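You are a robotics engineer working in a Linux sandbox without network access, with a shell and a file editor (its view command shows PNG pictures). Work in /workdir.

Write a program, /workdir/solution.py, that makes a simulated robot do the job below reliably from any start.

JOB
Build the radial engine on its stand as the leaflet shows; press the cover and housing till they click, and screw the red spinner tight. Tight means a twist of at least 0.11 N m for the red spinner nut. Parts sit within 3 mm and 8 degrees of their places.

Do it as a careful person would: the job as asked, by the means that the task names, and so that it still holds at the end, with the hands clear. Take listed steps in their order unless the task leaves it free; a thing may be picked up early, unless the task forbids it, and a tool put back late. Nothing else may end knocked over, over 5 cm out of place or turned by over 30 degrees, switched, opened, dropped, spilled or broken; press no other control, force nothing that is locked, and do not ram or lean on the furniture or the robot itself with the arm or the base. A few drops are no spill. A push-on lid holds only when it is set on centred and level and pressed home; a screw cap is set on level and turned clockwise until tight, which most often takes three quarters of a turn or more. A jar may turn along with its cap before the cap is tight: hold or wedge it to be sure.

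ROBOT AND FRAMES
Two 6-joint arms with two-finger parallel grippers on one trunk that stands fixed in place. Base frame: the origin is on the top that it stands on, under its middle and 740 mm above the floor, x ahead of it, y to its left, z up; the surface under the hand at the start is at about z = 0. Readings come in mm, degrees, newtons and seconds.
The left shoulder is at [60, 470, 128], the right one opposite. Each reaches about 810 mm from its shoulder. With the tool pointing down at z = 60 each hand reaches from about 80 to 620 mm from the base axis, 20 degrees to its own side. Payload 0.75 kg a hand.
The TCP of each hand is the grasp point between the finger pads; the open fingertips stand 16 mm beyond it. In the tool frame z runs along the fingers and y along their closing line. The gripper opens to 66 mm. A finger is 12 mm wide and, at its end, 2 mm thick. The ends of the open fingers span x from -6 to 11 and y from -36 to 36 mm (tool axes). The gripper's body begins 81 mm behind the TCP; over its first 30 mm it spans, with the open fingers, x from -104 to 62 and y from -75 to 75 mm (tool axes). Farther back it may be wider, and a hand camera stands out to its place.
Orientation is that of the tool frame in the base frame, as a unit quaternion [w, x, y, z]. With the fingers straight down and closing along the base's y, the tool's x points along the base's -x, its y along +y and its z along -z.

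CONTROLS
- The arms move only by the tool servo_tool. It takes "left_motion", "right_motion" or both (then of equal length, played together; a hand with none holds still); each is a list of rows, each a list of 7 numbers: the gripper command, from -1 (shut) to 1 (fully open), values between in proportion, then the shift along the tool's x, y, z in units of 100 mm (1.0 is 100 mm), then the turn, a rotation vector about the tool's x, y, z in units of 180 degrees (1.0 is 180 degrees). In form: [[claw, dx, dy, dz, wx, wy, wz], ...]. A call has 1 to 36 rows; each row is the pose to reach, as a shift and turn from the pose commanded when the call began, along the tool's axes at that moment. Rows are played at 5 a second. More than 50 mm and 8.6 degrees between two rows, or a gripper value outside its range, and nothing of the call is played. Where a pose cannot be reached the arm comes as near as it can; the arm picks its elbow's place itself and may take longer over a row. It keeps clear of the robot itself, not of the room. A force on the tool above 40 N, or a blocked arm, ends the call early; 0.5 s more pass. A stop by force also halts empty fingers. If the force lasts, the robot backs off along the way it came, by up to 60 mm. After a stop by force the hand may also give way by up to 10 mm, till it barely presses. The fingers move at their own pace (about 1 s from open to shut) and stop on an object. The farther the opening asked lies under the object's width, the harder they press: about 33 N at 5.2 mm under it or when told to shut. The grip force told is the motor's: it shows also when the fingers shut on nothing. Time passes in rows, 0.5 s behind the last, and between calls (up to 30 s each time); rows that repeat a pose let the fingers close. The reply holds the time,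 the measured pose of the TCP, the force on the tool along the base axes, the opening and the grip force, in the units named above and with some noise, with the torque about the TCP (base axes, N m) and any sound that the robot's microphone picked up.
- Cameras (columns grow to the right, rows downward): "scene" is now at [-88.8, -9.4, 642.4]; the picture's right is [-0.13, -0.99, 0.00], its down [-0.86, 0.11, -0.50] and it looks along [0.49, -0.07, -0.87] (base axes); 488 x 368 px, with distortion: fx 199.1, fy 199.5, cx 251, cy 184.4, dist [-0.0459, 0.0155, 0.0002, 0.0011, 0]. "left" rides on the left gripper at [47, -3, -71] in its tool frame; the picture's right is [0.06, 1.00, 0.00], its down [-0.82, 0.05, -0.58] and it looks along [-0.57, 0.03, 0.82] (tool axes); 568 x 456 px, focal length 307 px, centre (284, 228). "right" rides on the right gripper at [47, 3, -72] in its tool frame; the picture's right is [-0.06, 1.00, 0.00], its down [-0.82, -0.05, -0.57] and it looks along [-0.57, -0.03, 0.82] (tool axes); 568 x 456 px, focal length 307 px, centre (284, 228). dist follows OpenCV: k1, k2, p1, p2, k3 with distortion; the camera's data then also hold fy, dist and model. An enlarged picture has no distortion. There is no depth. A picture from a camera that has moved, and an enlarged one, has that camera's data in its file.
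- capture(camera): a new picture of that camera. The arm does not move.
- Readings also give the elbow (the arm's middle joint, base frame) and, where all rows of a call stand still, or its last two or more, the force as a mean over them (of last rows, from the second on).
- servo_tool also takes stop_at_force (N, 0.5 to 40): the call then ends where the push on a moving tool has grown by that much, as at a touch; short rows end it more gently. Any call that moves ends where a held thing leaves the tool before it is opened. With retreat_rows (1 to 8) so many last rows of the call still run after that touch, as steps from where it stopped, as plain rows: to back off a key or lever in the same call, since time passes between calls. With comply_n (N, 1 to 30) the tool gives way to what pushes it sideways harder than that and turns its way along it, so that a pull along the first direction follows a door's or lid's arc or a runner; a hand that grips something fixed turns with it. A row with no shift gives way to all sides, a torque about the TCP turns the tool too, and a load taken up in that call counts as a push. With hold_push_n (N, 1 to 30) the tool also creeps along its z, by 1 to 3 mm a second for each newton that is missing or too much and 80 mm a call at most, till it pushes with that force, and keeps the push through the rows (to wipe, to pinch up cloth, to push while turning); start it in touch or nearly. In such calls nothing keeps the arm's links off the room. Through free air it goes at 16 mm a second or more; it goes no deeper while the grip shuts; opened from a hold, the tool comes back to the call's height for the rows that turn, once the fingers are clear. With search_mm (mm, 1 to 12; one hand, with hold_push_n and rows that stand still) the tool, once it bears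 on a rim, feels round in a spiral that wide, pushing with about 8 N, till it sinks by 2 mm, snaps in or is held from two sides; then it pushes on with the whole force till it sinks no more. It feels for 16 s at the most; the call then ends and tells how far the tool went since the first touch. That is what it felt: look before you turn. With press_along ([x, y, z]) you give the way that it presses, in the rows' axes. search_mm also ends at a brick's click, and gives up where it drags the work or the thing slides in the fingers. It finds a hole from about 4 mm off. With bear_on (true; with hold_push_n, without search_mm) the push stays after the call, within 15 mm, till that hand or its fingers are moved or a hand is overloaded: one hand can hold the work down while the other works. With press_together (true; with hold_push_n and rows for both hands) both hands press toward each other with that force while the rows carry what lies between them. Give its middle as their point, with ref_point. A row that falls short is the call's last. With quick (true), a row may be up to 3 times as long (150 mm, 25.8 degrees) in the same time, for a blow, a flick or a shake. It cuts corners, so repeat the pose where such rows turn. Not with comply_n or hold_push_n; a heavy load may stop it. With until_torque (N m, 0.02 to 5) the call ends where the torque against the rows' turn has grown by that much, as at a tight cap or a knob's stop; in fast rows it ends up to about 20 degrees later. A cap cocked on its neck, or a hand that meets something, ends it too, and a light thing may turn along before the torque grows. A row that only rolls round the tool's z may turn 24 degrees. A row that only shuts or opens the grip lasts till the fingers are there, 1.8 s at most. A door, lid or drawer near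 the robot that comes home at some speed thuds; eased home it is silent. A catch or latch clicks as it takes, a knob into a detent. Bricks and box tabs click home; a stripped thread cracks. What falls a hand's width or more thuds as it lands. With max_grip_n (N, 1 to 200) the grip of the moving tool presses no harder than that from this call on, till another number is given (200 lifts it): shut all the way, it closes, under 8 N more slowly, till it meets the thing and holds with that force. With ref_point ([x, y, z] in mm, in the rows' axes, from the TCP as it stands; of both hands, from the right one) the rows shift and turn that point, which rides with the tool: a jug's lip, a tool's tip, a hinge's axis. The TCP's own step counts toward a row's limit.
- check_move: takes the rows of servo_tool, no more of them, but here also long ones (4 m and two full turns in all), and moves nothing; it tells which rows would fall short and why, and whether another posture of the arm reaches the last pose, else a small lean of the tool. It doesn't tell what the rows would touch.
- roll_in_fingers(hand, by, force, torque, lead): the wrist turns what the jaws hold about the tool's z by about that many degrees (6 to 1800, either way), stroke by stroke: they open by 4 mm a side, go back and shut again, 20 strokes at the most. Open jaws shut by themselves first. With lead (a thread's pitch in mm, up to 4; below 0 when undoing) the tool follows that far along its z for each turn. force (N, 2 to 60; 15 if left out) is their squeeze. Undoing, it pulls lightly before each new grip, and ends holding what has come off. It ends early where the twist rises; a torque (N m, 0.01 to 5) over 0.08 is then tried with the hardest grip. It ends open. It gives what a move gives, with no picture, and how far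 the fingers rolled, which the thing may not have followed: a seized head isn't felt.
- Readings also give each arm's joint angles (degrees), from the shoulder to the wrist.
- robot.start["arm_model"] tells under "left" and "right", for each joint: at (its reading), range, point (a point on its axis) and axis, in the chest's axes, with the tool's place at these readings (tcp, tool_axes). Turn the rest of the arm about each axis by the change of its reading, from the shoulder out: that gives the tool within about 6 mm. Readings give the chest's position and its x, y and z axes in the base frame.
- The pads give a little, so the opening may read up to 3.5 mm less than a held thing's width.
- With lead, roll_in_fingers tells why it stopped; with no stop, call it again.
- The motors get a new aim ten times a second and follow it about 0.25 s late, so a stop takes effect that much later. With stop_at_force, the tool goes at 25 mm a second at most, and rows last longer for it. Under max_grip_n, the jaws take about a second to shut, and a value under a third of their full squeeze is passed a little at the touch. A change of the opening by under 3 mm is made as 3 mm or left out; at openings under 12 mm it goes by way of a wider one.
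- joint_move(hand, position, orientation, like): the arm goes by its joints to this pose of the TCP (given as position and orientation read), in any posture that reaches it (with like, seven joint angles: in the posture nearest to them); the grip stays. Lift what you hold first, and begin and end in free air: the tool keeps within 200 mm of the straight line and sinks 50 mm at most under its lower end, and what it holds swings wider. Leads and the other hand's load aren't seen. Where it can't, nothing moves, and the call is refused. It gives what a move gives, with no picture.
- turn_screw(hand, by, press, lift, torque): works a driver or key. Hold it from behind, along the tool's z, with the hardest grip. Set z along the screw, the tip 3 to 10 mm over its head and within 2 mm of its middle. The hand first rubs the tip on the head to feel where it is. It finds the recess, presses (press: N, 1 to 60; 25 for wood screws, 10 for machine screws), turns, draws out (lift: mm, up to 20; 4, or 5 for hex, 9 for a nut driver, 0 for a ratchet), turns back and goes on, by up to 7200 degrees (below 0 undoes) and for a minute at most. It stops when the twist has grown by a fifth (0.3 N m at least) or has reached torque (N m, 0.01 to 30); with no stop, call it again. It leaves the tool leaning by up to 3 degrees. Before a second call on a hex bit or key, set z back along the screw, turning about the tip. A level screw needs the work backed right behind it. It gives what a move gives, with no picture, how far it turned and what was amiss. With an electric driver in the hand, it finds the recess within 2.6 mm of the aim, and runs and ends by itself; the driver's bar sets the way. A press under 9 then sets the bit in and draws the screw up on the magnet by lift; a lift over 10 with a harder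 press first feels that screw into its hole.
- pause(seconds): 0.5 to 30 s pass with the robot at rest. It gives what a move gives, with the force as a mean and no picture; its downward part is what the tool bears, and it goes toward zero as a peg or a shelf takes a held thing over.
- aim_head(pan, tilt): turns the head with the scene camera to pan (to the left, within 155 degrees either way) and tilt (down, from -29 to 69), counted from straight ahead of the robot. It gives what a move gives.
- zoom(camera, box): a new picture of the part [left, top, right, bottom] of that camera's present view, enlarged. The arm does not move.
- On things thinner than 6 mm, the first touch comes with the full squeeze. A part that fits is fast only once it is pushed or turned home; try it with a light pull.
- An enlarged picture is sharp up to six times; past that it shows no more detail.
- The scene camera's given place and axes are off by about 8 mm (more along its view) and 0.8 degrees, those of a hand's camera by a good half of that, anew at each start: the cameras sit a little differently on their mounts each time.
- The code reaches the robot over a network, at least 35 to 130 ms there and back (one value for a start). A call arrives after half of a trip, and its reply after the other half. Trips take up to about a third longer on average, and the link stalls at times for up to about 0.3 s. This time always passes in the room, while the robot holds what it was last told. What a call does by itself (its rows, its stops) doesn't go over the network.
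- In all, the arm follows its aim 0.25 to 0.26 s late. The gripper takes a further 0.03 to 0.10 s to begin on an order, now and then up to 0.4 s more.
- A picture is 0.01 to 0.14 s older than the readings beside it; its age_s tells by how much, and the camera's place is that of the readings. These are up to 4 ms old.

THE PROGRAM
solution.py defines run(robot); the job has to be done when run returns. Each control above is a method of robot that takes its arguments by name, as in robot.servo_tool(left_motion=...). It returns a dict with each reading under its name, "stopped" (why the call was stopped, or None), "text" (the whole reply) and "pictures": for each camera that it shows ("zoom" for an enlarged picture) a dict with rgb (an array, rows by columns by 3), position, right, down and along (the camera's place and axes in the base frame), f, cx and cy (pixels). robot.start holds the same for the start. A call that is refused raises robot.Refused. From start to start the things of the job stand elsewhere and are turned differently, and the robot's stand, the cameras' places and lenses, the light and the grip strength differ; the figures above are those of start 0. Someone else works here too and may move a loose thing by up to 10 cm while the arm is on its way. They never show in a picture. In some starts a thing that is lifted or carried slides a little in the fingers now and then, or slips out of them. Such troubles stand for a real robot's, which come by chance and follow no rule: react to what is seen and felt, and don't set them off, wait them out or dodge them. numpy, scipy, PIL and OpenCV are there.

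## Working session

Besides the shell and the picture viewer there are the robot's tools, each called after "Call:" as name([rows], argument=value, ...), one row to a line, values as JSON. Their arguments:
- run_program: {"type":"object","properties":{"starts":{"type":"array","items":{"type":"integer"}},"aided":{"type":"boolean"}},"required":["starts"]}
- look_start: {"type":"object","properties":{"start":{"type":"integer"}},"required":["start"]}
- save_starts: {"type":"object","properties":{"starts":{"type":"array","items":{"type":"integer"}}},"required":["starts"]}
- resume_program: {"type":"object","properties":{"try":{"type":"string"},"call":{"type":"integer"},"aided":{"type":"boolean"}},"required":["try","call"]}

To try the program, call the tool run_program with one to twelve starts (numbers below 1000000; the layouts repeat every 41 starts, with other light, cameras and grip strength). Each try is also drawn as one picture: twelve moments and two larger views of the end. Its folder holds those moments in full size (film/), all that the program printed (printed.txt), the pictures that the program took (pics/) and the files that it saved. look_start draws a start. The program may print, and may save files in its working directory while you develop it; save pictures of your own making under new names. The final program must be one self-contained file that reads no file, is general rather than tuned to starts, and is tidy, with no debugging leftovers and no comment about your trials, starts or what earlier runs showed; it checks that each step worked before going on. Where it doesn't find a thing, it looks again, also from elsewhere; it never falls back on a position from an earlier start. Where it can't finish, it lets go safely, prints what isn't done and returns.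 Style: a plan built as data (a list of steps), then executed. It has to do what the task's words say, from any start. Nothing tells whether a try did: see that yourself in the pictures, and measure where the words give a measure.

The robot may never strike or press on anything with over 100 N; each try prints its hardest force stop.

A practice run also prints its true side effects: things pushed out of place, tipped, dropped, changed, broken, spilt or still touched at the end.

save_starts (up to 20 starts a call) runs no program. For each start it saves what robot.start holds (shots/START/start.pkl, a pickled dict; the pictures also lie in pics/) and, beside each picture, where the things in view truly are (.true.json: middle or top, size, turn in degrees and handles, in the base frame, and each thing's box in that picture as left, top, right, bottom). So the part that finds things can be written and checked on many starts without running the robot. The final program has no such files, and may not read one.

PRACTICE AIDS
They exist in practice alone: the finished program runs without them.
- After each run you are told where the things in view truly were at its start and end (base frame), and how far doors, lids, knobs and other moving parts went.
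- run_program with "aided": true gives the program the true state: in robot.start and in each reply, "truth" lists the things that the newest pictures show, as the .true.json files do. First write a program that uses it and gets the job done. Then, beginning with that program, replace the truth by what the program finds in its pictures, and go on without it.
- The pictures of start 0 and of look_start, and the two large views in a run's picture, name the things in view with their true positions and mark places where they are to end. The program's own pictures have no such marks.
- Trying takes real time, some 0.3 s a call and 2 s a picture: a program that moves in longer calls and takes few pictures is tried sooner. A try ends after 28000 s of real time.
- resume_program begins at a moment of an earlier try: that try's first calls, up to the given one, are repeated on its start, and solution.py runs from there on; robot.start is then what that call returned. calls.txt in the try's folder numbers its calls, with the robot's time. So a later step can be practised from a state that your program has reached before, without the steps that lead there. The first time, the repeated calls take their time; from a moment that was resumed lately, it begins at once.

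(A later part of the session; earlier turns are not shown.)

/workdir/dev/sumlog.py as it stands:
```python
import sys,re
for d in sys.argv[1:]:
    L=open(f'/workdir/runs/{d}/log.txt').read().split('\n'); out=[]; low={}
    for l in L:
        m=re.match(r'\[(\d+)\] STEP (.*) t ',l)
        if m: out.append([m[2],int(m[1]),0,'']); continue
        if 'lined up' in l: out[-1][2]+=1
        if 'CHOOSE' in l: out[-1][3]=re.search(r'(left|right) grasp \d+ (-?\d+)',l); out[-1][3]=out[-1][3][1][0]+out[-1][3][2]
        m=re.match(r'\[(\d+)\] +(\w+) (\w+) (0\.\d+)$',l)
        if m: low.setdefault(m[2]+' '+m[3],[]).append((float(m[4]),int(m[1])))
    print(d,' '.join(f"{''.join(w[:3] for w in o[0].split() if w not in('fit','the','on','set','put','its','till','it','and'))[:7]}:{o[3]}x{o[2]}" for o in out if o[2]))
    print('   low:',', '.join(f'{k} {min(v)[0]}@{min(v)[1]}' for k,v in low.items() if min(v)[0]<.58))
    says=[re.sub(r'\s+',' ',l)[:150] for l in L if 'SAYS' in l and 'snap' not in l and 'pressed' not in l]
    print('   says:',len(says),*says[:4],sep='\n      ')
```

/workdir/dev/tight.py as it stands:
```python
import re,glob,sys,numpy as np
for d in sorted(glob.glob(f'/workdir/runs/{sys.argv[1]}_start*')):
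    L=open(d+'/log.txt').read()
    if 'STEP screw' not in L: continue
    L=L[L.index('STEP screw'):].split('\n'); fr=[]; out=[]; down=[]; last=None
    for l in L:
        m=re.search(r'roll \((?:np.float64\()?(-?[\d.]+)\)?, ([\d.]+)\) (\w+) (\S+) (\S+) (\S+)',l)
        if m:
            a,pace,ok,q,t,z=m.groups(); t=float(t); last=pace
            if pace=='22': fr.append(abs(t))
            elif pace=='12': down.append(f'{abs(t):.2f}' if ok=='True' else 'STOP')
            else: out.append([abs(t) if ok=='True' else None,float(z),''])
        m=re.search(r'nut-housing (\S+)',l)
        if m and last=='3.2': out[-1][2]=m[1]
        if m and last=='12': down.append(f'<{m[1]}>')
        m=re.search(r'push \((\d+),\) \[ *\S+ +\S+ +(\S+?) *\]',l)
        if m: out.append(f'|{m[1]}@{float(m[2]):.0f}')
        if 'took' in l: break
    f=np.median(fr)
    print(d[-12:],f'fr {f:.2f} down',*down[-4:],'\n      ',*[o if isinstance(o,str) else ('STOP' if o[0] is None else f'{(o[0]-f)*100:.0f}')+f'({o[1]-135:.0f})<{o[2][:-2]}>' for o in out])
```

Call:
run_program(starts=[174,205,206,208,211,212,214,216,218,219,221,223], aided=true)

```text
start 174: the program ran to its end; ended at 881 s after 825 calls; force stops 0; side effects: none; picture: runs/042_start174/film.png
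truly, at the start (base frame, mm): finned cylinder middle [465.0, 292.0, 18.0], turned 180.0 degrees; finned cylinder middle [504.0, 421.0, 18.0], turned -43.0 degrees; finned cylinder middle [496.0, 206.0, 18.0], turned 93.0 degrees; finned cylinder middle [428.0, 383.0, 18.0], turned 139.0 degrees; finned cylinder middle [326.0, 243.0, 18.0], turned -115.0 degrees; finned cylinder middle [402.0, 180.0, 18.0], turned 74.0 degrees; finned cylinder middle [199.0, 148.0, 18.0], turned -151.0 degrees; planet gear middle [460.0, -109.0, 12.0], turned 86.0 degrees; planet gear middle [312.0, -402.0, 12.0], turned 112.0 degrees; planet gear middle [452.0, -401.0, 12.0], turned 127.0 degrees; wooden propeller middle [227.0, -374.0, 12.0], turned -107.0 degrees; crankcase cover middle [445.0, -190.0, 18.0], turned -90.0 degrees; blue gear housing middle [340.0, -239.0, 37.0], turned 86.0 degrees; red spinner nut middle [225.0, 383.0, 21.0], turned 86.0 degrees; engine stand middle [372.0, 15.0, 40.0], turned -90.0 degrees; cream work board middle [355.0, 15.0, 3.0], turned -90.0 degrees
truly, at the end (base frame, mm): finned cylinder middle [359.0, 76.0, 58.0], turned 102.0 degrees; finned cylinder middle [410.0, -33.0, 58.0], turned -53.0 degrees; finned cylinder middle [434.0, 15.0, 58.0], turned 0.0 degrees; finned cylinder middle [316.0, -11.0, 58.0], turned -154.0 degrees; finned cylinder middle [317.0, 43.0, 58.0], turned 153.0 degrees; finned cylinder middle [411.0, 64.0, 58.0], turned 51.0 degrees; finned cylinder middle [357.0, -45.0, 58.0], turned -103.0 degrees; wooden propeller middle [372.0, 16.0, 127.0], turned -88.0 degrees; crankcase cover middle [372.0, 16.0, 80.0], turned -3.0 degrees; blue gear housing middle [372.0, 16.0, 110.0], turned 52.0 degrees; red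 spinner nut middle [372.0, 16.0, 150.0], turned -138.0 degrees; grass pack middle [241.0, -655.0, 12.0], turned -91.0 degrees; putty pack middle [309.0, -655.0, 14.0], turned -90.0 degrees; pigment set middle [171.0, -668.0, 17.0], turned -92.0 degrees; red tray middle [300.0, 665.0, 14.0], turned -90.0 degrees; address label middle [330.0, -810.0, 75.0], turned -90.0 degrees
[52] Trouble: the cylinder is not where it was.
[52] failed: fit cylinder 1
[461] Trouble: the gear is not in the fingers.
[461] failed: fit gear 3
[786] The spinner took 0.19 N m.
[825] The engine is built.
[825] end t 880.8 real 1603

start 205: the program ran to its end; ended at 953 s after 839 calls; force stops 0; side effects: none; picture: runs/042_start205/film.png
truly, at the start (base frame, mm): finned cylinder middle [412.0, 372.0, 18.0], turned -38.0 degrees; finned cylinder middle [519.0, 304.0, 17.0], turned 137.0 degrees; finned cylinder middle [423.0, 230.0, 18.0], turned 6.0 degrees; finned cylinder middle [315.0, 415.0, 18.0], turned -14.0 degrees; finned cylinder middle [310.0, 301.0, 18.0], turned -84.0 degrees; finned cylinder middle [320.0, 209.0, 18.0], turned 93.0 degrees; finned cylinder middle [225.0, 386.0, 18.0], turned -36.0 degrees; planet gear middle [331.0, -182.0, 12.0], turned -91.0 degrees; planet gear middle [477.0, -252.0, 12.0], turned -108.0 degrees; wooden propeller middle [171.0, -311.0, 9.0], turned -166.0 degrees; crankcase cover middle [434.0, -141.0, 18.0], turned -2.0 degrees; blue gear housing middle [482.0, -351.0, 37.0], turned 112.0 degrees; red spinner nut middle [256.0, -90.0, 21.0], turned 94.0 degrees; engine stand middle [372.0, 15.0, 40.0], turned -90.0 degrees; cream work board middle [355.0, 15.0, 3.0], turned -90.0 degrees; radial engine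 leaflet middle [630.0, 15.0, 133.0], turned -90.0 degrees
truly, at the end (base frame, mm): finned cylinder middle [409.0, 65.0, 58.0], turned 51.0 degrees; finned cylinder middle [315.0, 44.0, 58.0], turned 154.0 degrees; finned cylinder middle [409.0, -32.0, 58.0], turned -52.0 degrees; finned cylinder middle [357.0, 77.0, 58.0], turned 102.0 degrees; finned cylinder middle [433.0, 16.0, 58.0], turned 0.0 degrees; finned cylinder middle [356.0, -44.0, 58.0], turned -104.0 degrees; finned cylinder middle [315.0, -10.0, 58.0], turned -154.0 degrees; wooden propeller middle [370.0, 16.0, 127.0], turned 87.0 degrees; crankcase cover middle [371.0, 16.0, 80.0], turned 87.0 degrees; blue gear housing middle [371.0, 16.0, 110.0], turned 91.0 degrees; red spinner nut middle [371.0, 16.0, 150.0], turned 157.0 degrees; grass pack middle [241.0, -655.0, 12.0], turned -91.0 degrees; putty pack middle [309.0, -655.0, 14.0], turned -90.0 degrees; red tray middle [300.0, 665.0, 14.0], turned -90.0 degrees; pigment set middle [171.0, -668.0, 17.0], turned -92.0 degrees; address label middle [330.0, -810.0, 75.0], turned -90.0 degrees
[654] put down spinner [235.96 -74.05   5.     0.     0.   -79.77]
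[678] forced no
[800] The spinner took 0.18 N m.
[839] The engine is built.
[839] end t 953.1 real 1570

start 206: the program ran to its end; ended at 931 s after 798 calls; force stops 0; side effects: none; picture: runs/042_start206/film.png
truly, at the start (base frame, mm): finned cylinder middle [472.0, 289.0, 18.0], turned 92.0 degrees; finned cylinder middle [421.0, 304.0, 18.0], turned -54.0 degrees; finned cylinder middle [491.0, 121.0, 18.0], turned 111.0 degrees; finned cylinder middle [509.0, 403.0, 17.0], turned 176.0 degrees; finned cylinder middle [390.0, 388.0, 18.0], turned 76.0 degrees; finned cylinder middle [398.0, 163.0, 18.0], turned 144.0 degrees; finned cylinder middle [198.0, 255.0, 18.0], turned -84.0 degrees; planet gear middle [363.0, -116.0, 12.0], turned -69.0 degrees; planet gear middle [410.0, -427.0, 7.0], turned -31.0 degrees; planet gear middle [484.0, -253.0, 12.0], turned 129.0 degrees; planet gear middle [368.0, -412.0, 12.0], turned -74.0 degrees; wooden propeller middle [219.0, -228.0, 12.0], turned -41.0 degrees; crankcase cover middle [464.0, -156.0, 18.0], turned 84.0 degrees; blue gear housing middle [502.0, -362.0, 37.0], turned 135.0 degrees; red spinner nut middle [219.0, 72.0, 21.0], turned -23.0 degrees; engine stand middle [372.0, 15.0, 40.0], turned -90.0 degrees
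truly, at the end (base frame, mm): finned cylinder middle [411.0, -34.0, 58.0], turned -52.0 degrees; finned cylinder middle [316.0, 42.0, 58.0], turned 155.0 degrees; finned cylinder middle [359.0, 75.0, 58.0], turned 103.0 degrees; finned cylinder middle [434.0, 14.0, 58.0], turned -1.0 degrees; finned cylinder middle [359.0, -46.0, 58.0], turned -103.0 degrees; finned cylinder middle [317.0, -12.0, 58.0], turned -154.0 degrees; finned cylinder middle [412.0, 63.0, 58.0], turned 51.0 degrees; wooden propeller middle [372.0, 15.0, 127.0], turned 93.0 degrees; crankcase cover middle [372.0, 15.0, 80.0], turned 87.0 degrees; blue gear housing middle [372.0, 15.0, 110.0], turned 133.0 degrees; red spinner nut middle [372.0, 15.0, 150.0], turned 51.0 degrees; putty pack middle [309.0, -655.0, 14.0], turned -90.0 degrees; grass pack middle [241.0, -655.0, 12.0], turned -91.0 degrees; red tray middle [300.0, 665.0, 14.0], turned -90.0 degrees; pigment set middle [171.0, -668.0, 17.0], turned -92.0 degrees; address label middle [330.0, -810.0, 75.0], turned -90.0 degrees
[282] Trouble: the cylinder is not where it was.
[282] failed: fit cylinder 7
[773] The spinner took 0.15 N m.
[798] The engine is built.
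[798] end t 930.6 real 1582

start 208: the program ran to its end; ended at 897 s after 860 calls; force stops 0; side effects: none; picture: runs/042_start208/film.png
truly, at the start (base frame, mm): finned cylinder middle [330.0, 456.0, 16.0], turned -57.0 degrees; finned cylinder middle [462.0, 324.0, 18.0], turned -105.0 degrees; finned cylinder middle [354.0, 238.0, 18.0], turned 157.0 degrees; finned cylinder middle [473.0, 448.0, 17.0], turned 89.0 degrees; finned cylinder middle [528.0, 329.0, 16.0], turned 76.0 degrees; finned cylinder middle [342.0, 149.0, 18.0], turned -123.0 degrees; finned cylinder middle [222.0, 312.0, 18.0], turned 75.0 degrees; planet gear middle [525.0, -371.0, 10.0], turned -108.0 degrees; planet gear middle [323.0, -399.0, 12.0], turned 138.0 degrees; planet gear middle [323.0, -243.0, 12.0], turned -125.0 degrees; wooden propeller middle [176.0, -316.0, 7.0], turned -91.0 degrees; crankcase cover middle [420.0, -198.0, 18.0], turned -117.0 degrees; blue gear housing middle [427.0, -344.0, 37.0], turned -101.0 degrees; red spinner nut middle [277.0, 250.0, 21.0], turned -138.0 degrees; engine stand middle [372.0, 15.0, 40.0], turned -90.0 degrees; cream work board middle [355.0, 15.0, 3.0], turned -90.0 degrees
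truly, at the end (base frame, mm): finned cylinder middle [358.0, 77.0, 58.0], turned 102.0 degrees; finned cylinder middle [316.0, -11.0, 58.0], turned -154.0 degrees; finned cylinder middle [316.0, 43.0, 58.0], turned 154.0 degrees; finned cylinder middle [434.0, 16.0, 58.0], turned 0.0 degrees; finned cylinder middle [410.0, 65.0, 58.0], turned 51.0 degrees; finned cylinder middle [410.0, -32.0, 58.0], turned -51.0 degrees; finned cylinder middle [358.0, -44.0, 58.0], turned -103.0 degrees; wooden propeller middle [371.0, 16.0, 127.0], turned -92.0 degrees; crankcase cover middle [371.0, 16.0, 80.0], turned -2.0 degrees; blue gear housing middle [372.0, 16.0, 110.0], turned -79.0 degrees; red spinner nut middle [372.0, 16.0, 150.0], turned 42.0 degrees; grass pack middle [241.0, -655.0, 12.0], turned -91.0 degrees; putty pack middle [309.0, -655.0, 14.0], turned -90.0 degrees; pigment set middle [171.0, -668.0, 17.0], turned -92.0 degrees; red tray middle [300.0, 665.0, 14.0], turned -90.0 degrees; address label middle [330.0, -810.0, 75.0], turned -90.0 degrees
[237] Trouble: the cylinder is not in the fingers.
[237] failed: fit cylinder 5
[704] forced no
[837] The spinner took 0.19 N m.
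[860] The engine is built.
[860] end t 897.0 real 1673

start 211: the program ran to its end; ended at 1091 s after 994 calls; force stops 0; side effects: none; picture: runs/042_start211/film.png
truly, at the start (base frame, mm): finned cylinder middle [501.0, 333.0, 18.0], turned -122.0 degrees; finned cylinder middle [359.0, 426.0, 18.0], turned -48.0 degrees; finned cylinder middle [463.0, 183.0, 18.0], turned -84.0 degrees; finned cylinder middle [358.0, 298.0, 18.0], turned 119.0 degrees; finned cylinder middle [489.0, 453.0, 16.0], turned 138.0 degrees; finned cylinder middle [394.0, 181.0, 18.0], turned 2.0 degrees; finned cylinder middle [280.0, 429.0, 18.0], turned 101.0 degrees; planet gear middle [485.0, 76.0, 12.0], turned -135.0 degrees; planet gear middle [524.0, -275.0, 10.0], turned -116.0 degrees; planet gear middle [315.0, -301.0, 12.0], turned -63.0 degrees; planet gear middle [463.0, -419.0, 10.0], turned 70.0 degrees; wooden propeller middle [236.0, -181.0, 12.0], turned 21.0 degrees; crankcase cover middle [440.0, -166.0, 18.0], turned 39.0 degrees; blue gear housing middle [412.0, -311.0, 37.0], turned 149.0 degrees; red spinner nut middle [203.0, 128.0, 21.0], turned 106.0 degrees; putty pack middle [309.0, -655.0, 14.0], turned -90.0 degrees
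truly, at the end (base frame, mm): finned cylinder middle [359.0, -44.0, 58.0], turned -103.0 degrees; finned cylinder middle [317.0, 43.0, 58.0], turned 155.0 degrees; finned cylinder middle [317.0, -10.0, 58.0], turned -155.0 degrees; finned cylinder middle [360.0, 77.0, 58.0], turned 102.0 degrees; finned cylinder middle [435.0, 15.0, 58.0], turned -1.0 degrees; finned cylinder middle [412.0, 64.0, 58.0], turned 52.0 degrees; finned cylinder middle [411.0, -33.0, 58.0], turned -52.0 degrees; wooden propeller middle [373.0, 15.0, 127.0], turned 87.0 degrees; crankcase cover middle [373.0, 16.0, 80.0], turned -1.0 degrees; blue gear housing middle [374.0, 15.0, 110.0], turned -138.0 degrees; red spinner nut middle [374.0, 15.0, 150.0], turned -66.0 degrees; grass pack middle [241.0, -655.0, 12.0], turned -91.0 degrees; putty pack middle [309.0, -655.0, 14.0], turned -90.0 degrees; pigment set middle [171.0, -668.0, 17.0], turned -92.0 degrees; red tray middle [300.0, 665.0, 14.0], turned -90.0 degrees; address label middle [330.0, -810.0, 75.0], turned -90.0 degrees
[574] Trouble: the gear does not find its way in.
[574] failed: fit gear 4
[584] put down gear [249.11 123.05   5.     0.     0.     0.11]
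[764] forced no
[960] The spinner took 0.12 N m.
[994] The engine is built.
[994] end t 1090.7 real 2048

start 212: the program ran to its end; ended at 883 s after 829 calls; force stops 0; side effects: none; picture: runs/042_start212/film.png
truly, at the start (base frame, mm): finned cylinder middle [528.0, 323.0, 16.0], turned 54.0 degrees; finned cylinder middle [501.0, 458.0, 16.0], turned -76.0 degrees; finned cylinder middle [469.0, 151.0, 18.0], turned -33.0 degrees; finned cylinder middle [340.0, 453.0, 16.0], turned 143.0 degrees; finned cylinder middle [423.0, 361.0, 18.0], turned -174.0 degrees; finned cylinder middle [385.0, 159.0, 18.0], turned -108.0 degrees; finned cylinder middle [250.0, 144.0, 18.0], turned 150.0 degrees; planet gear middle [504.0, -48.0, 12.0], turned -136.0 degrees; planet gear middle [389.0, -260.0, 12.0], turned 6.0 degrees; planet gear middle [372.0, -344.0, 12.0], turned 52.0 degrees; planet gear middle [351.0, -398.0, 12.0], turned -172.0 degrees; wooden propeller middle [189.0, -264.0, 12.0], turned 127.0 degrees; crankcase cover middle [445.0, -190.0, 18.0], turned -90.0 degrees; blue gear housing middle [528.0, -327.0, 36.0], turned -117.0 degrees; red spinner nut middle [226.0, 263.0, 21.0], turned -26.0 degrees; engine stand middle [372.0, 15.0, 40.0], turned -90.0 degrees
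truly, at the end (base frame, mm): finned cylinder middle [411.0, 65.0, 58.0], turned 51.0 degrees; finned cylinder middle [316.0, 43.0, 58.0], turned 154.0 degrees; finned cylinder middle [357.0, -44.0, 58.0], turned -104.0 degrees; finned cylinder middle [316.0, -10.0, 58.0], turned -155.0 degrees; finned cylinder middle [434.0, 16.0, 58.0], turned -1.0 degrees; finned cylinder middle [359.0, 76.0, 58.0], turned 102.0 degrees; finned cylinder middle [410.0, -32.0, 58.0], turned -52.0 degrees; wooden propeller middle [371.0, 16.0, 127.0], turned -92.0 degrees; crankcase cover middle [372.0, 16.0, 80.0], turned -2.0 degrees; blue gear housing middle [372.0, 16.0, 110.0], turned -165.0 degrees; red spinner nut middle [372.0, 16.0, 150.0], turned 109.0 degrees; grass pack middle [241.0, -655.0, 12.0], turned -91.0 degrees; putty pack middle [309.0, -655.0, 14.0], turned -90.0 degrees; red tray middle [300.0, 665.0, 14.0], turned -90.0 degrees; pigment set middle [171.0, -668.0, 17.0], turned -92.0 degrees; address label middle [330.0, -810.0, 75.0], turned -90.0 degrees
[55] Trouble: the cylinder is not where it was.
[55] failed: fit cylinder 1
[478] Trouble: the right arm stopped on its way.
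[478] failed: fit gear 3
[792] The spinner took 0.20 N m.
[829] The engine is built.
[829] end t 883.0 real 1518

start 214: the program ran to its end; ended at 916 s after 834 calls; force stops 0; side effects: none; picture: runs/042_start214/film.png
truly, at the start (base frame, mm): finned cylinder middle [314.0, 447.0, 17.0], turned 137.0 degrees; finned cylinder middle [499.0, 288.0, 18.0], turned 26.0 degrees; finned cylinder middle [453.0, 163.0, 18.0], turned -13.0 degrees; finned cylinder middle [346.0, 366.0, 18.0], turned 125.0 degrees; finned cylinder middle [452.0, 409.0, 18.0], turned -15.0 degrees; finned cylinder middle [452.0, 226.0, 18.0], turned -26.0 degrees; finned cylinder middle [311.0, 210.0, 18.0], turned -148.0 degrees; planet gear middle [336.0, -130.0, 12.0], turned 31.0 degrees; planet gear middle [364.0, -391.0, 12.0], turned 108.0 degrees; planet gear middle [348.0, -264.0, 12.0], turned -90.0 degrees; planet gear middle [396.0, -344.0, 12.0], turned -171.0 degrees; wooden propeller middle [205.0, -229.0, 12.0], turned -23.0 degrees; crankcase cover middle [445.0, -190.0, 18.0], turned -90.0 degrees; blue gear housing middle [503.0, -313.0, 37.0], turned -21.0 degrees; red spinner nut middle [184.0, -42.0, 19.0], turned -153.0 degrees; engine stand middle [372.0, 15.0, 40.0], turned -90.0 degrees
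truly, at the end (base frame, mm): finned cylinder middle [316.0, -12.0, 58.0], turned -154.0 degrees; finned cylinder middle [358.0, -45.0, 58.0], turned -103.0 degrees; finned cylinder middle [410.0, -33.0, 58.0], turned -52.0 degrees; finned cylinder middle [316.0, 42.0, 58.0], turned 154.0 degrees; finned cylinder middle [358.0, 76.0, 58.0], turned 103.0 degrees; finned cylinder middle [411.0, 64.0, 58.0], turned 51.0 degrees; wooden propeller middle [371.0, 15.0, 127.0], turned -89.0 degrees; crankcase cover middle [372.0, 15.0, 80.0], turned -2.0 degrees; blue gear housing middle [372.0, 15.0, 110.0], turned 13.0 degrees; red spinner nut middle [372.0, 15.0, 150.0], turned 6.0 degrees; grass pack middle [241.0, -655.0, 12.0], turned -91.0 degrees; putty pack middle [309.0, -655.0, 14.0], turned -90.0 degrees; red tray middle [300.0, 665.0, 14.0], turned -90.0 degrees; pigment set middle [171.0, -668.0, 17.0], turned -92.0 degrees; address label middle [330.0, -810.0, 75.0], turned -90.0 degrees; wheel set middle [100.0, -668.0, 15.0], turned -90.0 degrees
[662] forced no
[793] The spinner took 0.16 N m.
[834] The engine is built.
[834] end t 916.1 real 1506

start 216: the program ran to its end; ended at 872 s after 763 calls; force stops 0; side effects: none; picture: runs/042_start216/film.png
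truly, at the start (base frame, mm): finned cylinder middle [517.0, 438.0, 17.0], turned -90.0 degrees; finned cylinder middle [312.0, 269.0, 18.0], turned 54.0 degrees; finned cylinder middle [327.0, 189.0, 18.0], turned -107.0 degrees; finned cylinder middle [462.0, 297.0, 18.0], turned -39.0 degrees; finned cylinder middle [454.0, 423.0, 18.0], turned 111.0 degrees; finned cylinder middle [395.0, 199.0, 18.0], turned -169.0 degrees; finned cylinder middle [236.0, 237.0, 18.0], turned 135.0 degrees; planet gear middle [326.0, -160.0, 12.0], turned -46.0 degrees; planet gear middle [519.0, -341.0, 12.0], turned 62.0 degrees; planet gear middle [339.0, -404.0, 12.0], turned 43.0 degrees; planet gear middle [532.0, -301.0, 7.0], turned -71.0 degrees; wooden propeller middle [180.0, -21.0, 10.0], turned -67.0 degrees; crankcase cover middle [439.0, -210.0, 18.0], turned 22.0 degrees; blue gear housing middle [429.0, -422.0, 36.0], turned -9.0 degrees; red spinner nut middle [236.0, 457.0, 18.0], turned -75.0 degrees; engine stand middle [372.0, 15.0, 40.0], turned -90.0 degrees
truly, at the end (base frame, mm): finned cylinder middle [316.0, -11.0, 58.0], turned -155.0 degrees; finned cylinder middle [411.0, 64.0, 58.0], turned 51.0 degrees; finned cylinder middle [359.0, 77.0, 58.0], turned 102.0 degrees; finned cylinder middle [316.0, 43.0, 58.0], turned 154.0 degrees; finned cylinder middle [410.0, -33.0, 58.0], turned -52.0 degrees; finned cylinder middle [434.0, 16.0, 58.0], turned -1.0 degrees; finned cylinder middle [358.0, -44.0, 58.0], turned -103.0 degrees; wooden propeller middle [371.0, 16.0, 127.0], turned -92.0 degrees; crankcase cover middle [372.0, 16.0, 80.0], turned 87.0 degrees; blue gear housing middle [372.0, 16.0, 110.0], turned -49.0 degrees; red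 spinner nut middle [372.0, 16.0, 150.0], turned 156.0 degrees; grass pack middle [241.0, -655.0, 12.0], turned -91.0 degrees; putty pack middle [309.0, -655.0, 14.0], turned -90.0 degrees; red tray middle [300.0, 665.0, 14.0], turned -90.0 degrees; pigment set middle [171.0, -668.0, 17.0], turned -92.0 degrees; address label middle [330.0, -810.0, 75.0], turned -90.0 degrees
[607] forced no
[724] The spinner took 0.17 N m.
[763] The engine is built.
[763] end t 872.1 real 1457

start 218: the program ran to its end; ended at 985 s after 879 calls; force stops 0; side effects: none; picture: runs/042_start218/film.png
truly, at the start (base frame, mm): finned cylinder middle [447.0, 347.0, 18.0], turned -93.0 degrees; finned cylinder middle [507.0, 321.0, 18.0], turned 82.0 degrees; finned cylinder middle [365.0, -128.0, 18.0], turned -102.0 degrees; finned cylinder middle [387.0, 454.0, 15.0], turned 0.0 degrees; finned cylinder middle [327.0, 300.0, 18.0], turned -26.0 degrees; finned cylinder middle [383.0, 159.0, 18.0], turned 65.0 degrees; finned cylinder middle [277.0, 417.0, 18.0], turned -146.0 degrees; planet gear middle [493.0, -31.0, 12.0], turned 63.0 degrees; planet gear middle [314.0, -201.0, 12.0], turned 8.0 degrees; planet gear middle [476.0, -402.0, 12.0], turned 51.0 degrees; planet gear middle [462.0, -350.0, 12.0], turned -4.0 degrees; wooden propeller middle [181.0, -259.0, 10.0], turned 84.0 degrees; crankcase cover middle [445.0, -190.0, 18.0], turned -90.0 degrees; blue gear housing middle [377.0, -428.0, 35.0], turned 18.0 degrees; red spinner nut middle [230.0, -89.0, 21.0], turned -76.0 degrees; engine stand middle [372.0, 15.0, 40.0], turned -90.0 degrees
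truly, at the end (base frame, mm): finned cylinder middle [316.0, 42.0, 58.0], turned 155.0 degrees; finned cylinder middle [411.0, -32.0, 58.0], turned -51.0 degrees; finned cylinder middle [359.0, -45.0, 58.0], turned -102.0 degrees; finned cylinder middle [434.0, 17.0, 58.0], turned 0.0 degrees; finned cylinder middle [358.0, 76.0, 58.0], turned 103.0 degrees; finned cylinder middle [316.0, -12.0, 58.0], turned -153.0 degrees; finned cylinder middle [410.0, 64.0, 58.0], turned 51.0 degrees; wooden propeller middle [371.0, 15.0, 127.0], turned 88.0 degrees; crankcase cover middle [372.0, 16.0, 80.0], turned -2.0 degrees; blue gear housing middle [372.0, 16.0, 110.0], turned -11.0 degrees; red spinner nut middle [372.0, 16.0, 150.0], turned 114.0 degrees; putty pack middle [309.0, -655.0, 14.0], turned -90.0 degrees; grass pack middle [241.0, -655.0, 12.0], turned -91.0 degrees; red tray middle [300.0, 665.0, 14.0], turned -90.0 degrees; pigment set middle [171.0, -668.0, 17.0], turned -92.0 degrees; address label middle [330.0, -810.0, 75.0], turned -90.0 degrees
[697] forced no
[842] The spinner took 0.15 N m.
[879] The engine is built.
[879] end t 985.2 real 1762

start 219: the program ran to its end; ended at 894 s after 817 calls; force stops 0; side effects: none; picture: runs/042_start219/film.png
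truly, at the start (base frame, mm): finned cylinder middle [430.0, 447.0, 17.0], turned -146.0 degrees; finned cylinder middle [330.0, 261.0, 18.0], turned 178.0 degrees; finned cylinder middle [446.0, 139.0, 18.0], turned 149.0 degrees; finned cylinder middle [341.0, 333.0, 18.0], turned 96.0 degrees; finned cylinder middle [497.0, 414.0, 18.0], turned 77.0 degrees; finned cylinder middle [417.0, 217.0, 18.0], turned 151.0 degrees; finned cylinder middle [304.0, 423.0, 18.0], turned 151.0 degrees; planet gear middle [441.0, -107.0, 12.0], turned 69.0 degrees; planet gear middle [328.0, -273.0, 12.0], turned 54.0 degrees; planet gear middle [402.0, -361.0, 12.0], turned -21.0 degrees; planet gear middle [387.0, -295.0, 12.0], turned -12.0 degrees; wooden propeller middle [210.0, -275.0, 12.0], turned -62.0 degrees; crankcase cover middle [445.0, -190.0, 18.0], turned -90.0 degrees; blue gear housing middle [478.0, -371.0, 37.0], turned 158.0 degrees; red spinner nut middle [195.0, 93.0, 21.0], turned -55.0 degrees; engine stand middle [372.0, 15.0, 40.0], turned -90.0 degrees
truly, at the end (base frame, mm): finned cylinder middle [411.0, -33.0, 58.0], turned -51.0 degrees; finned cylinder middle [411.0, 64.0, 58.0], turned 50.0 degrees; finned cylinder middle [316.0, -11.0, 58.0], turned -155.0 degrees; finned cylinder middle [359.0, 76.0, 58.0], turned 103.0 degrees; finned cylinder middle [317.0, 42.0, 58.0], turned 154.0 degrees; finned cylinder middle [359.0, -45.0, 58.0], turned -103.0 degrees; finned cylinder middle [434.0, 16.0, 58.0], turned 0.0 degrees; wooden propeller middle [372.0, 15.0, 127.0], turned -92.0 degrees; crankcase cover middle [372.0, 16.0, 80.0], turned -2.0 degrees; blue gear housing middle [372.0, 16.0, 110.0], turned 144.0 degrees; red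 spinner nut middle [372.0, 16.0, 150.0], turned -114.0 degrees; grass pack middle [241.0, -655.0, 12.0], turned -91.0 degrees; putty pack middle [309.0, -655.0, 14.0], turned -90.0 degrees; pigment set middle [171.0, -668.0, 17.0], turned -92.0 degrees; red tray middle [300.0, 665.0, 14.0], turned -90.0 degrees; address label middle [330.0, -810.0, 75.0], turned -90.0 degrees
[130] Trouble: the cylinder is not where it was.
[130] failed: fit cylinder 3
[778] The spinner took 0.19 N m.
[817] The engine is built.
[817] end t 893.9 real 1530

start 221: the program ran to its end; ended at 899 s after 792 calls; force stops 0; side effects: none; picture: runs/042_start221/film.png
truly, at the start (base frame, mm): finned cylinder middle [362.0, 439.0, 18.0], turned -177.0 degrees; finned cylinder middle [493.0, 392.0, 18.0], turned -104.0 degrees; finned cylinder middle [423.0, 177.0, 18.0], turned 8.0 degrees; finned cylinder middle [475.0, 268.0, 18.0], turned 94.0 degrees; finned cylinder middle [322.0, 360.0, 18.0], turned -110.0 degrees; finned cylinder middle [347.0, 151.0, 18.0], turned -126.0 degrees; finned cylinder middle [239.0, 378.0, 18.0], turned -69.0 degrees; planet gear middle [351.0, -202.0, 12.0], turned -12.0 degrees; planet gear middle [313.0, -266.0, 12.0], turned 147.0 degrees; planet gear middle [527.0, -282.0, 9.0], turned -49.0 degrees; planet gear middle [398.0, -249.0, 12.0], turned -85.0 degrees; wooden propeller middle [186.0, -189.0, 11.0], turned -87.0 degrees; crankcase cover middle [434.0, -145.0, 18.0], turned 19.0 degrees; blue gear housing middle [440.0, -409.0, 37.0], turned 124.0 degrees; red spinner nut middle [116.0, 236.0, 16.0], turned -146.0 degrees; engine stand middle [372.0, 15.0, 40.0], turned -90.0 degrees
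truly, at the end (base frame, mm): finned cylinder middle [434.0, 13.0, 58.0], turned -1.0 degrees; finned cylinder middle [410.0, -35.0, 58.0], turned -52.0 degrees; finned cylinder middle [316.0, 41.0, 58.0], turned 154.0 degrees; finned cylinder middle [358.0, -47.0, 58.0], turned -104.0 degrees; finned cylinder middle [316.0, -13.0, 58.0], turned -154.0 degrees; finned cylinder middle [359.0, 74.0, 58.0], turned 102.0 degrees; finned cylinder middle [411.0, 62.0, 58.0], turned 51.0 degrees; wooden propeller middle [372.0, 13.0, 127.0], turned -92.0 degrees; crankcase cover middle [372.0, 13.0, 80.0], turned 87.0 degrees; blue gear housing middle [372.0, 13.0, 110.0], turned 120.0 degrees; red spinner nut middle [372.0, 13.0, 150.0], turned -10.0 degrees; grass pack middle [241.0, -655.0, 12.0], turned -91.0 degrees; putty pack middle [309.0, -655.0, 14.0], turned -90.0 degrees; pigment set middle [171.0, -668.0, 17.0], turned -92.0 degrees; red tray middle [300.0, 665.0, 14.0], turned -90.0 degrees; address label middle [330.0, -810.0, 75.0], turned -90.0 degrees
[753] The spinner took 0.12 N m.
[792] The engine is built.
[792] end t 899.4 real 1573

start 223: the program ran to its end; ended at 1032 s after 887 calls; force stops 0; side effects: none; picture: runs/042_start223/film.png
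truly, at the start (base frame, mm): finned cylinder middle [520.0, 266.0, 17.0], turned -47.0 degrees; finned cylinder middle [512.0, 425.0, 18.0], turned 87.0 degrees; finned cylinder middle [487.0, -11.0, 18.0], turned -79.0 degrees; finned cylinder middle [398.0, 275.0, 18.0], turned -29.0 degrees; finned cylinder middle [443.0, 354.0, 18.0], turned 43.0 degrees; finned cylinder middle [417.0, 209.0, 18.0], turned -14.0 degrees; finned cylinder middle [218.0, 399.0, 18.0], turned 129.0 degrees; planet gear middle [363.0, -98.0, 12.0], turned 86.0 degrees; planet gear middle [527.0, -275.0, 9.0], turned -155.0 degrees; planet gear middle [371.0, -392.0, 12.0], turned -100.0 degrees; planet gear middle [526.0, -376.0, 10.0], turned 24.0 degrees; wooden propeller middle [247.0, -334.0, 12.0], turned 71.0 degrees; crankcase cover middle [440.0, -204.0, 18.0], turned 13.0 degrees; blue gear housing middle [445.0, -320.0, 37.0], turned -90.0 degrees; red spinner nut middle [253.0, 14.0, 21.0], turned 19.0 degrees; engine stand middle [372.0, 15.0, 40.0], turned -90.0 degrees
truly, at the end (base frame, mm): finned cylinder middle [359.0, -39.0, 58.0], turned -99.0 degrees; finned cylinder middle [410.0, -22.0, 58.0], turned -47.0 degrees; finned cylinder middle [430.0, 28.0, 58.0], turned 4.0 degrees; finned cylinder middle [403.0, 74.0, 58.0], turned 55.0 degrees; finned cylinder middle [349.0, 82.0, 58.0], turned 107.0 degrees; finned cylinder middle [310.0, 45.0, 58.0], turned 159.0 degrees; finned cylinder middle [315.0, -8.0, 58.0], turned -150.0 degrees; wooden propeller middle [367.0, 23.0, 127.0], turned -83.0 degrees; crankcase cover middle [368.0, 23.0, 80.0], turned 92.0 degrees; blue gear housing middle [368.0, 23.0, 110.0], turned -33.0 degrees; red spinner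 nut middle [368.0, 23.0, 150.0], turned -172.0 degrees; grass pack middle [241.0, -655.0, 12.0], turned -91.0 degrees; putty pack middle [309.0, -655.0, 14.0], turned -90.0 degrees; red tray middle [300.0, 665.0, 14.0], turned -90.0 degrees; pigment set middle [171.0, -668.0, 17.0], turned -92.0 degrees; address label middle [330.0, -810.0, 75.0], turned -90.0 degrees
[296] put down cylinder [ 252.37   98.65    5.     -0.     -0.   -120.23]
[480] Trouble: the gear has turned in the fingers.
[480] failed: fit gear 3
[491] put down gear [240.77  96.54   5.     0.     0.    65.38]
[555] Trouble: the gear is not in the fingers.
[555] failed: fit gear 4
[848] The spinner took 0.30 N m.
[887] The engine is built.
[887] end t 1031.5 real 1605
```

```bash
cd /workdir && python3 dev/sumlog.py $(ls runs | grep 042) | cut -c1-260; python3 dev/tight.py 042; grep -h -A3 "forced no" runs/042*/log.txt | grep -E "YAWS" | cut -c1-200; grep -c "pop" runs/042*/log.txt
```

```text
042_start174 cyl1:l0x1 cyl2:l0x1 cyl3:l0x1 cyl4:l-10x1 cyl5:l18x1 cyl6:l18x1 cyl7:l18x1 cov:r10x1 gea1:r-10x1 gea2:r-10x1 gea3:r-18x1 gea4:r-18x1 hou:r-10x1 pro:r-18x1 staspit:l0x1
   low: locate cylinder 0.15@52, see_load cylinder 0.55@99, see_engine stand 0.52@708, see_load spinner 0.57@654
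   says:
      1
      [459] joint_move SAYS ['stopped (right hand): the held thing left the tool; the commanded pose is now the measured one']
042_start205 cyl1:l0x1 cyl2:l0x1 cyl3:l0x1 cyl4:l-10x1 cyl5:l18x2 cyl6:l18x1 cyl7:l18x1 cov:r10x2 gea1:r-10x1 gea2:r-10x1 gea3:r-18x5 gea4:r-18x1 hou:r-10x1 pro:r-18x1 staspit:l0x2
   low: see_engine stand 0.53@737, see_both stand 0.57@66
   says:
      0
042_start206 cyl1:l0x1 cyl2:l0x1 cyl3:l0x1 cyl4:l18x1 cyl5:l18x2 cyl6:l-18x1 cyl7:l0x1 cov:r10x1 gea1:r-10x1 gea2:r-10x1 gea3:r-18x2 gea4:r-18x2 hou:r-10x1 pro:r-18x2 staspit:l0x1
   low: locate cylinder 0.05@282, see_load cylinder 0.55@327, see_engine stand 0.43@734, see_both stand 0.45@204, see_load spinner 0.52@659
   says:
      0
042_start208 cyl1:l0x1 cyl2:l0x1 cyl3:l0x2 cyl4:l-10x2 cyl5:l10x1 cyl6:l-18x1 cyl7:l10x1 cov:r10x2 gea1:r-10x1 gea2:r-10x1 gea3:r-18x1 gea4:l0x2 hou:r-10x1 pro:r-18x1 staspit:l0x2
   low: see_engine stand 0.5@773, see_both stand 0.53@344
   says:
      2
      [720] servo_tool SAYS ['heard: pop']
      [794] servo_tool SAYS ['stopped in row 25 (left hand): the torque grew by the amount asked; the commanded pose is now the measured one']
042_start211 cyl1:l0x1 cyl2:l0x1 cyl3:l0x1 cyl4:l0x1 cyl5:l18x1 cyl6:l18x1 cyl7:l18x1 cov:r10x1 gea1:r-10x1 gea2:r-26x1 gea3:r-18x1 gea4:l18x10 gea4:r-18x3 hou:r-10x1 pro:r-18x1 staspit:l0x2
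   low: see_engine stand 0.5@837, see_both stand 0.56@552, locate gear 0.31@433
   says:
      6
      [780] servo_tool SAYS ['heard: pop, pop']
      [862] servo_tool SAYS ['stopped in row 27 (left hand): the torque grew by the amount asked; the commanded pose is now the measured one']
      [877] servo_tool SAYS ['stopped in row 3 (left hand): the torque grew by the amount asked; the commanded pose is now the measured one']
      [890] servo_tool SAYS ['stopped in row 4 (left hand): the torque grew by the amount asked; the commanded pose is now the measured one']
042_start212 cyl1:l0x1 cyl2:l0x1 cyl3:l0x1 cyl4:l0x1 cyl5:l18x2 cyl6:l18x1 cyl7:l18x1 cov:r10x1 gea1:r-10x1 gea2:r-10x1 gea3:r-18x1 gea4:r-18x2 hou:r-10x2 pro:r-18x1 staspit:l0x1
   low: locate cylinder 0.19@55, see_engine stand 0.51@273, see_both stand 0.43@273
   says:
      2
      [478] servo_tool SAYS ['stopped in row 1 (right hand): the held thing left the tool; the commanded pose is now the measured one']
      [773] servo_tool SAYS ['stopped in row 25 (left hand): the torque grew by the amount asked; the commanded pose is now the measured one']
042_start214 cyl1:l0x1 cyl2:l0x1 cyl3:l0x1 cyl4:l-10x1 cyl5:l18x1 cyl6:l18x1 cyl7:l18x1 cov:r10x2 gea1:r-10x1 gea2:r-10x1 gea3:r-18x1 gea4:r-18x1 hou:r-10x4 pro:r-18x1 staspit:l0x2
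   low: see_engine stand 0.53@747
   says:
      0
042_start216 cyl1:l0x1 cyl2:l0x1 cyl3:l0x1 cyl4:l0x1 cyl5:l10x1 cyl6:l18x1 cyl7:l-18x1 cov:r10x1 gea1:r-10x1 gea2:r-10x1 gea3:r-18x1 gea4:r-18x2 hou:r-10x1 pro:l-10x1 staspit:l0x2
   low: see_load cylinder 0.57@214, see_engine stand 0.56@665
   says:
      1
      [699] servo_tool SAYS ['stopped in row 27 (left hand): the torque grew by the amount asked; the commanded pose is now the measured one']
042_start218 cyl1:r0x1 cyl2:l0x1 cyl3:l0x1 cyl4:l0x1 cyl5:l0x1 cyl6:l18x1 cyl7:l10x1 cov:r10x1 gea1:r-10x1 gea2:r-10x1 gea3:r-18x1 gea4:r26x9 hou:r-10x1 pro:r-18x3 staspit:l0x2
   low: see_engine stand 0.49@260, see_both stand 0.57@251
   says:
      2
      [797] servo_tool SAYS ['stopped in row 25 (left hand): the torque grew by the amount asked; the commanded pose is now the measured one']
      [810] servo_tool SAYS ['stopped in row 3 (left hand): the torque grew by the amount asked; the commanded pose is now the measured one']
042_start219 cyl1:l0x1 cyl2:l0x1 cyl3:l0x2 cyl4:l18x1 cyl5:l-18x1 cyl6:l-18x1 cyl7:l-26x1 cov:r10x1 gea1:r-10x1 gea2:r-10x1 gea3:r18x1 gea4:r-18x1 hou:r-10x1 pro:r-18x3 staspit:l0x1
   low: locate cylinder 0.18@127, see_engine stand 0.5@483, see_both stand 0.45@483
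   says:
      0
042_start221 cyl1:l0x1 cyl2:l0x1 cyl3:l0x1 cyl4:l0x1 cyl5:l18x2 cyl6:l18x1 cyl7:l-18x1 cov:r10x1 gea1:r-10x1 gea2:r-10x1 gea3:r-18x2 gea4:r-18x1 hou:r-10x1 pro:r-10x2 staspit:l0x1
   low: see_load cylinder 0.56@176, see_engine stand 0.46@262, see_both stand 0.55@262
   says:
      0
042_start223 cyl1:l0x1 cyl2:l0x1 cyl3:l0x1 cyl4:l0x1 cyl5:l18x1 cyl6:l-18x1 cyl7:l18x1 cov:r10x1 gea1:r-10x1 gea2:r-10x1 gea3:l10x1 gea4:r-18x3 hou:r-10x1 pro:r-18x1 staspit:l0x1
   low: see_engine stand 0.51@590, see_both stand 0.56@590
   says:
      5
      [553] joint_move SAYS ['stopped (right hand): the held thing left the tool; the commanded pose is now the measured one']
      [818] servo_tool SAYS ['stopped in row 26 (left hand): the torque grew by the amount asked; the commanded pose is now the measured one']
      [831] servo_tool SAYS ['stopped in row 2 (left hand): the torque grew by the amount asked; the commanded pose is now the measured one']
      [845] servo_tool SAYS ['stopped in row 8 (left hand): the torque grew by the amount asked; the commanded pose is now the measured one']
042_start174 fr 0.10 down 0.14 <73.0> 0.14 <272.0> 
       |9@137 4(2)<252> 4(2)<228> 3(2)<203> 9(1)<182> 10(1)<170> 20(0)<170> 20(-1)<170> |9@136 12(-0)<169>
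042_start205 fr 0.11 down 0.12 <355.0> 0.11 <107.0> 
       |9@137 9(1)<89> 18(1)<71> 18(1)<66> 24(0)<66>
042_start206 fr 0.09 down 0.09 <208.0> 0.11 <28.0> 
       |9@135 2(-0)<4> 2(-0)<339> 3(-0)<313> 15(-0)<290> 15(-1)<279> 14(-3)<278>
042_start208 fr 0.11 down 0.15 <39.0> STOP <121.0> 
       |9@137 19(-1)<121> 1(-4)<121> |9@136 20(-1)<121> 10(-5)<121> |9@136 16(-1)<121>
042_start211 fr 0.11 down STOP <72.0> STOP <76.0> 
       |9@138 -4(0)<72> STOP(-1)<72> |9@137 2(-1)<72> 4(-4)<72> |9@135 -1(-3)<72> 12(-6)<72>
042_start212 fr 0.08 down 0.12 <186.0> STOP <279.0> 
       |9@135 12(-0)<277> 20(-1)<274> 22(-1)<274>
042_start214 fr 0.09 down 0.16 <265.0> 0.21 <10.0> 
       |9@137 16(2)<357> 13(2)<353> 20(1)<353>
042_start216 fr 0.08 down 0.11 <140.0> STOP <205.0> 
       |9@138 16(1)<204> 22(0)<205> 15(-1)<205>
042_start218 fr 0.08 down STOP <131.0> STOP <133.0> 
       |9@137 6(1)<126> 18(-1)<126> |9@138 11(1)<126> 16(1)<126> 16(-0)<125>
042_start219 fr 0.08 down 0.07 <327.0> 0.13 <5.0> 
       |9@137 -1(2)<340> 1(1)<315> 3(1)<290> 5(1)<264> 6(1)<238> 0(1)<213> 0(1)<188> 4(0)<162> 2(0)<136> 12(0)<113> 21(-0)<102> 19(-0)<102>
042_start221 fr 0.09 down 0.10 <145.0> 0.14 <262.0> 
       |9@134 12(-1)<244> 26(-1)<230>
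042_start223 fr 0.08 down STOP <221.0> STOP <221.0> 
       |9@136 STOP(1)<221> STOP(1)<222>
[680]       YAWS {'propeller': (90.0, 127.0), 'cover': (91.0, 80.0), 'housing': (134.0, 110.0), 'nut': (-87.0, 165.0)} nut-housing 139.0
[706]       YAWS {'propeller': (90.0, 127.0), 'cover': (2.0, 80.0), 'housing': (-70.0, 110.0), 'nut': (123.0, 157.0)} nut-housing 193.0
[766]       YAWS {'propeller': (-90.0, 127.0), 'cover': (1.0, 80.0), 'housing': (-133.0, 110.0), 'nut': (10.0, 160.0)} nut-housing 143.0
[664]       YAWS {'propeller': (-90.0, 127.0), 'cover': (2.0, 80.0), 'housing': (60.0, 110.0), 'nut': (124.0, 162.0)} nut-housing 64.0
[609]       YAWS {'propeller': (88.0, 127.0), 'cover': (91.0, 80.0), 'housing': (4.0, 110.0), 'nut': (-80.0, 162.0)} nut-housing 276.0
[699]       YAWS {'propeller': (-89.0, 127.0), 'cover': (2.0, 80.0), 'housing': (74.0, 110.0), 'nut': (-83.0, 163.0)} nut-housing 203.0
runs/042_start174/log.txt:0
runs/042_start205/log.txt:0
runs/042_start206/log.txt:0
runs/042_start208/log.txt:1
runs/042_start211/log.txt:1
runs/042_start212/log.txt:0
runs/042_start214/log.txt:0
runs/042_start216/log.txt:0
runs/042_start218/log.txt:0
runs/042_start219/log.txt:0
runs/042_start221/log.txt:0
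runs/042_start223/log.txt:0
```

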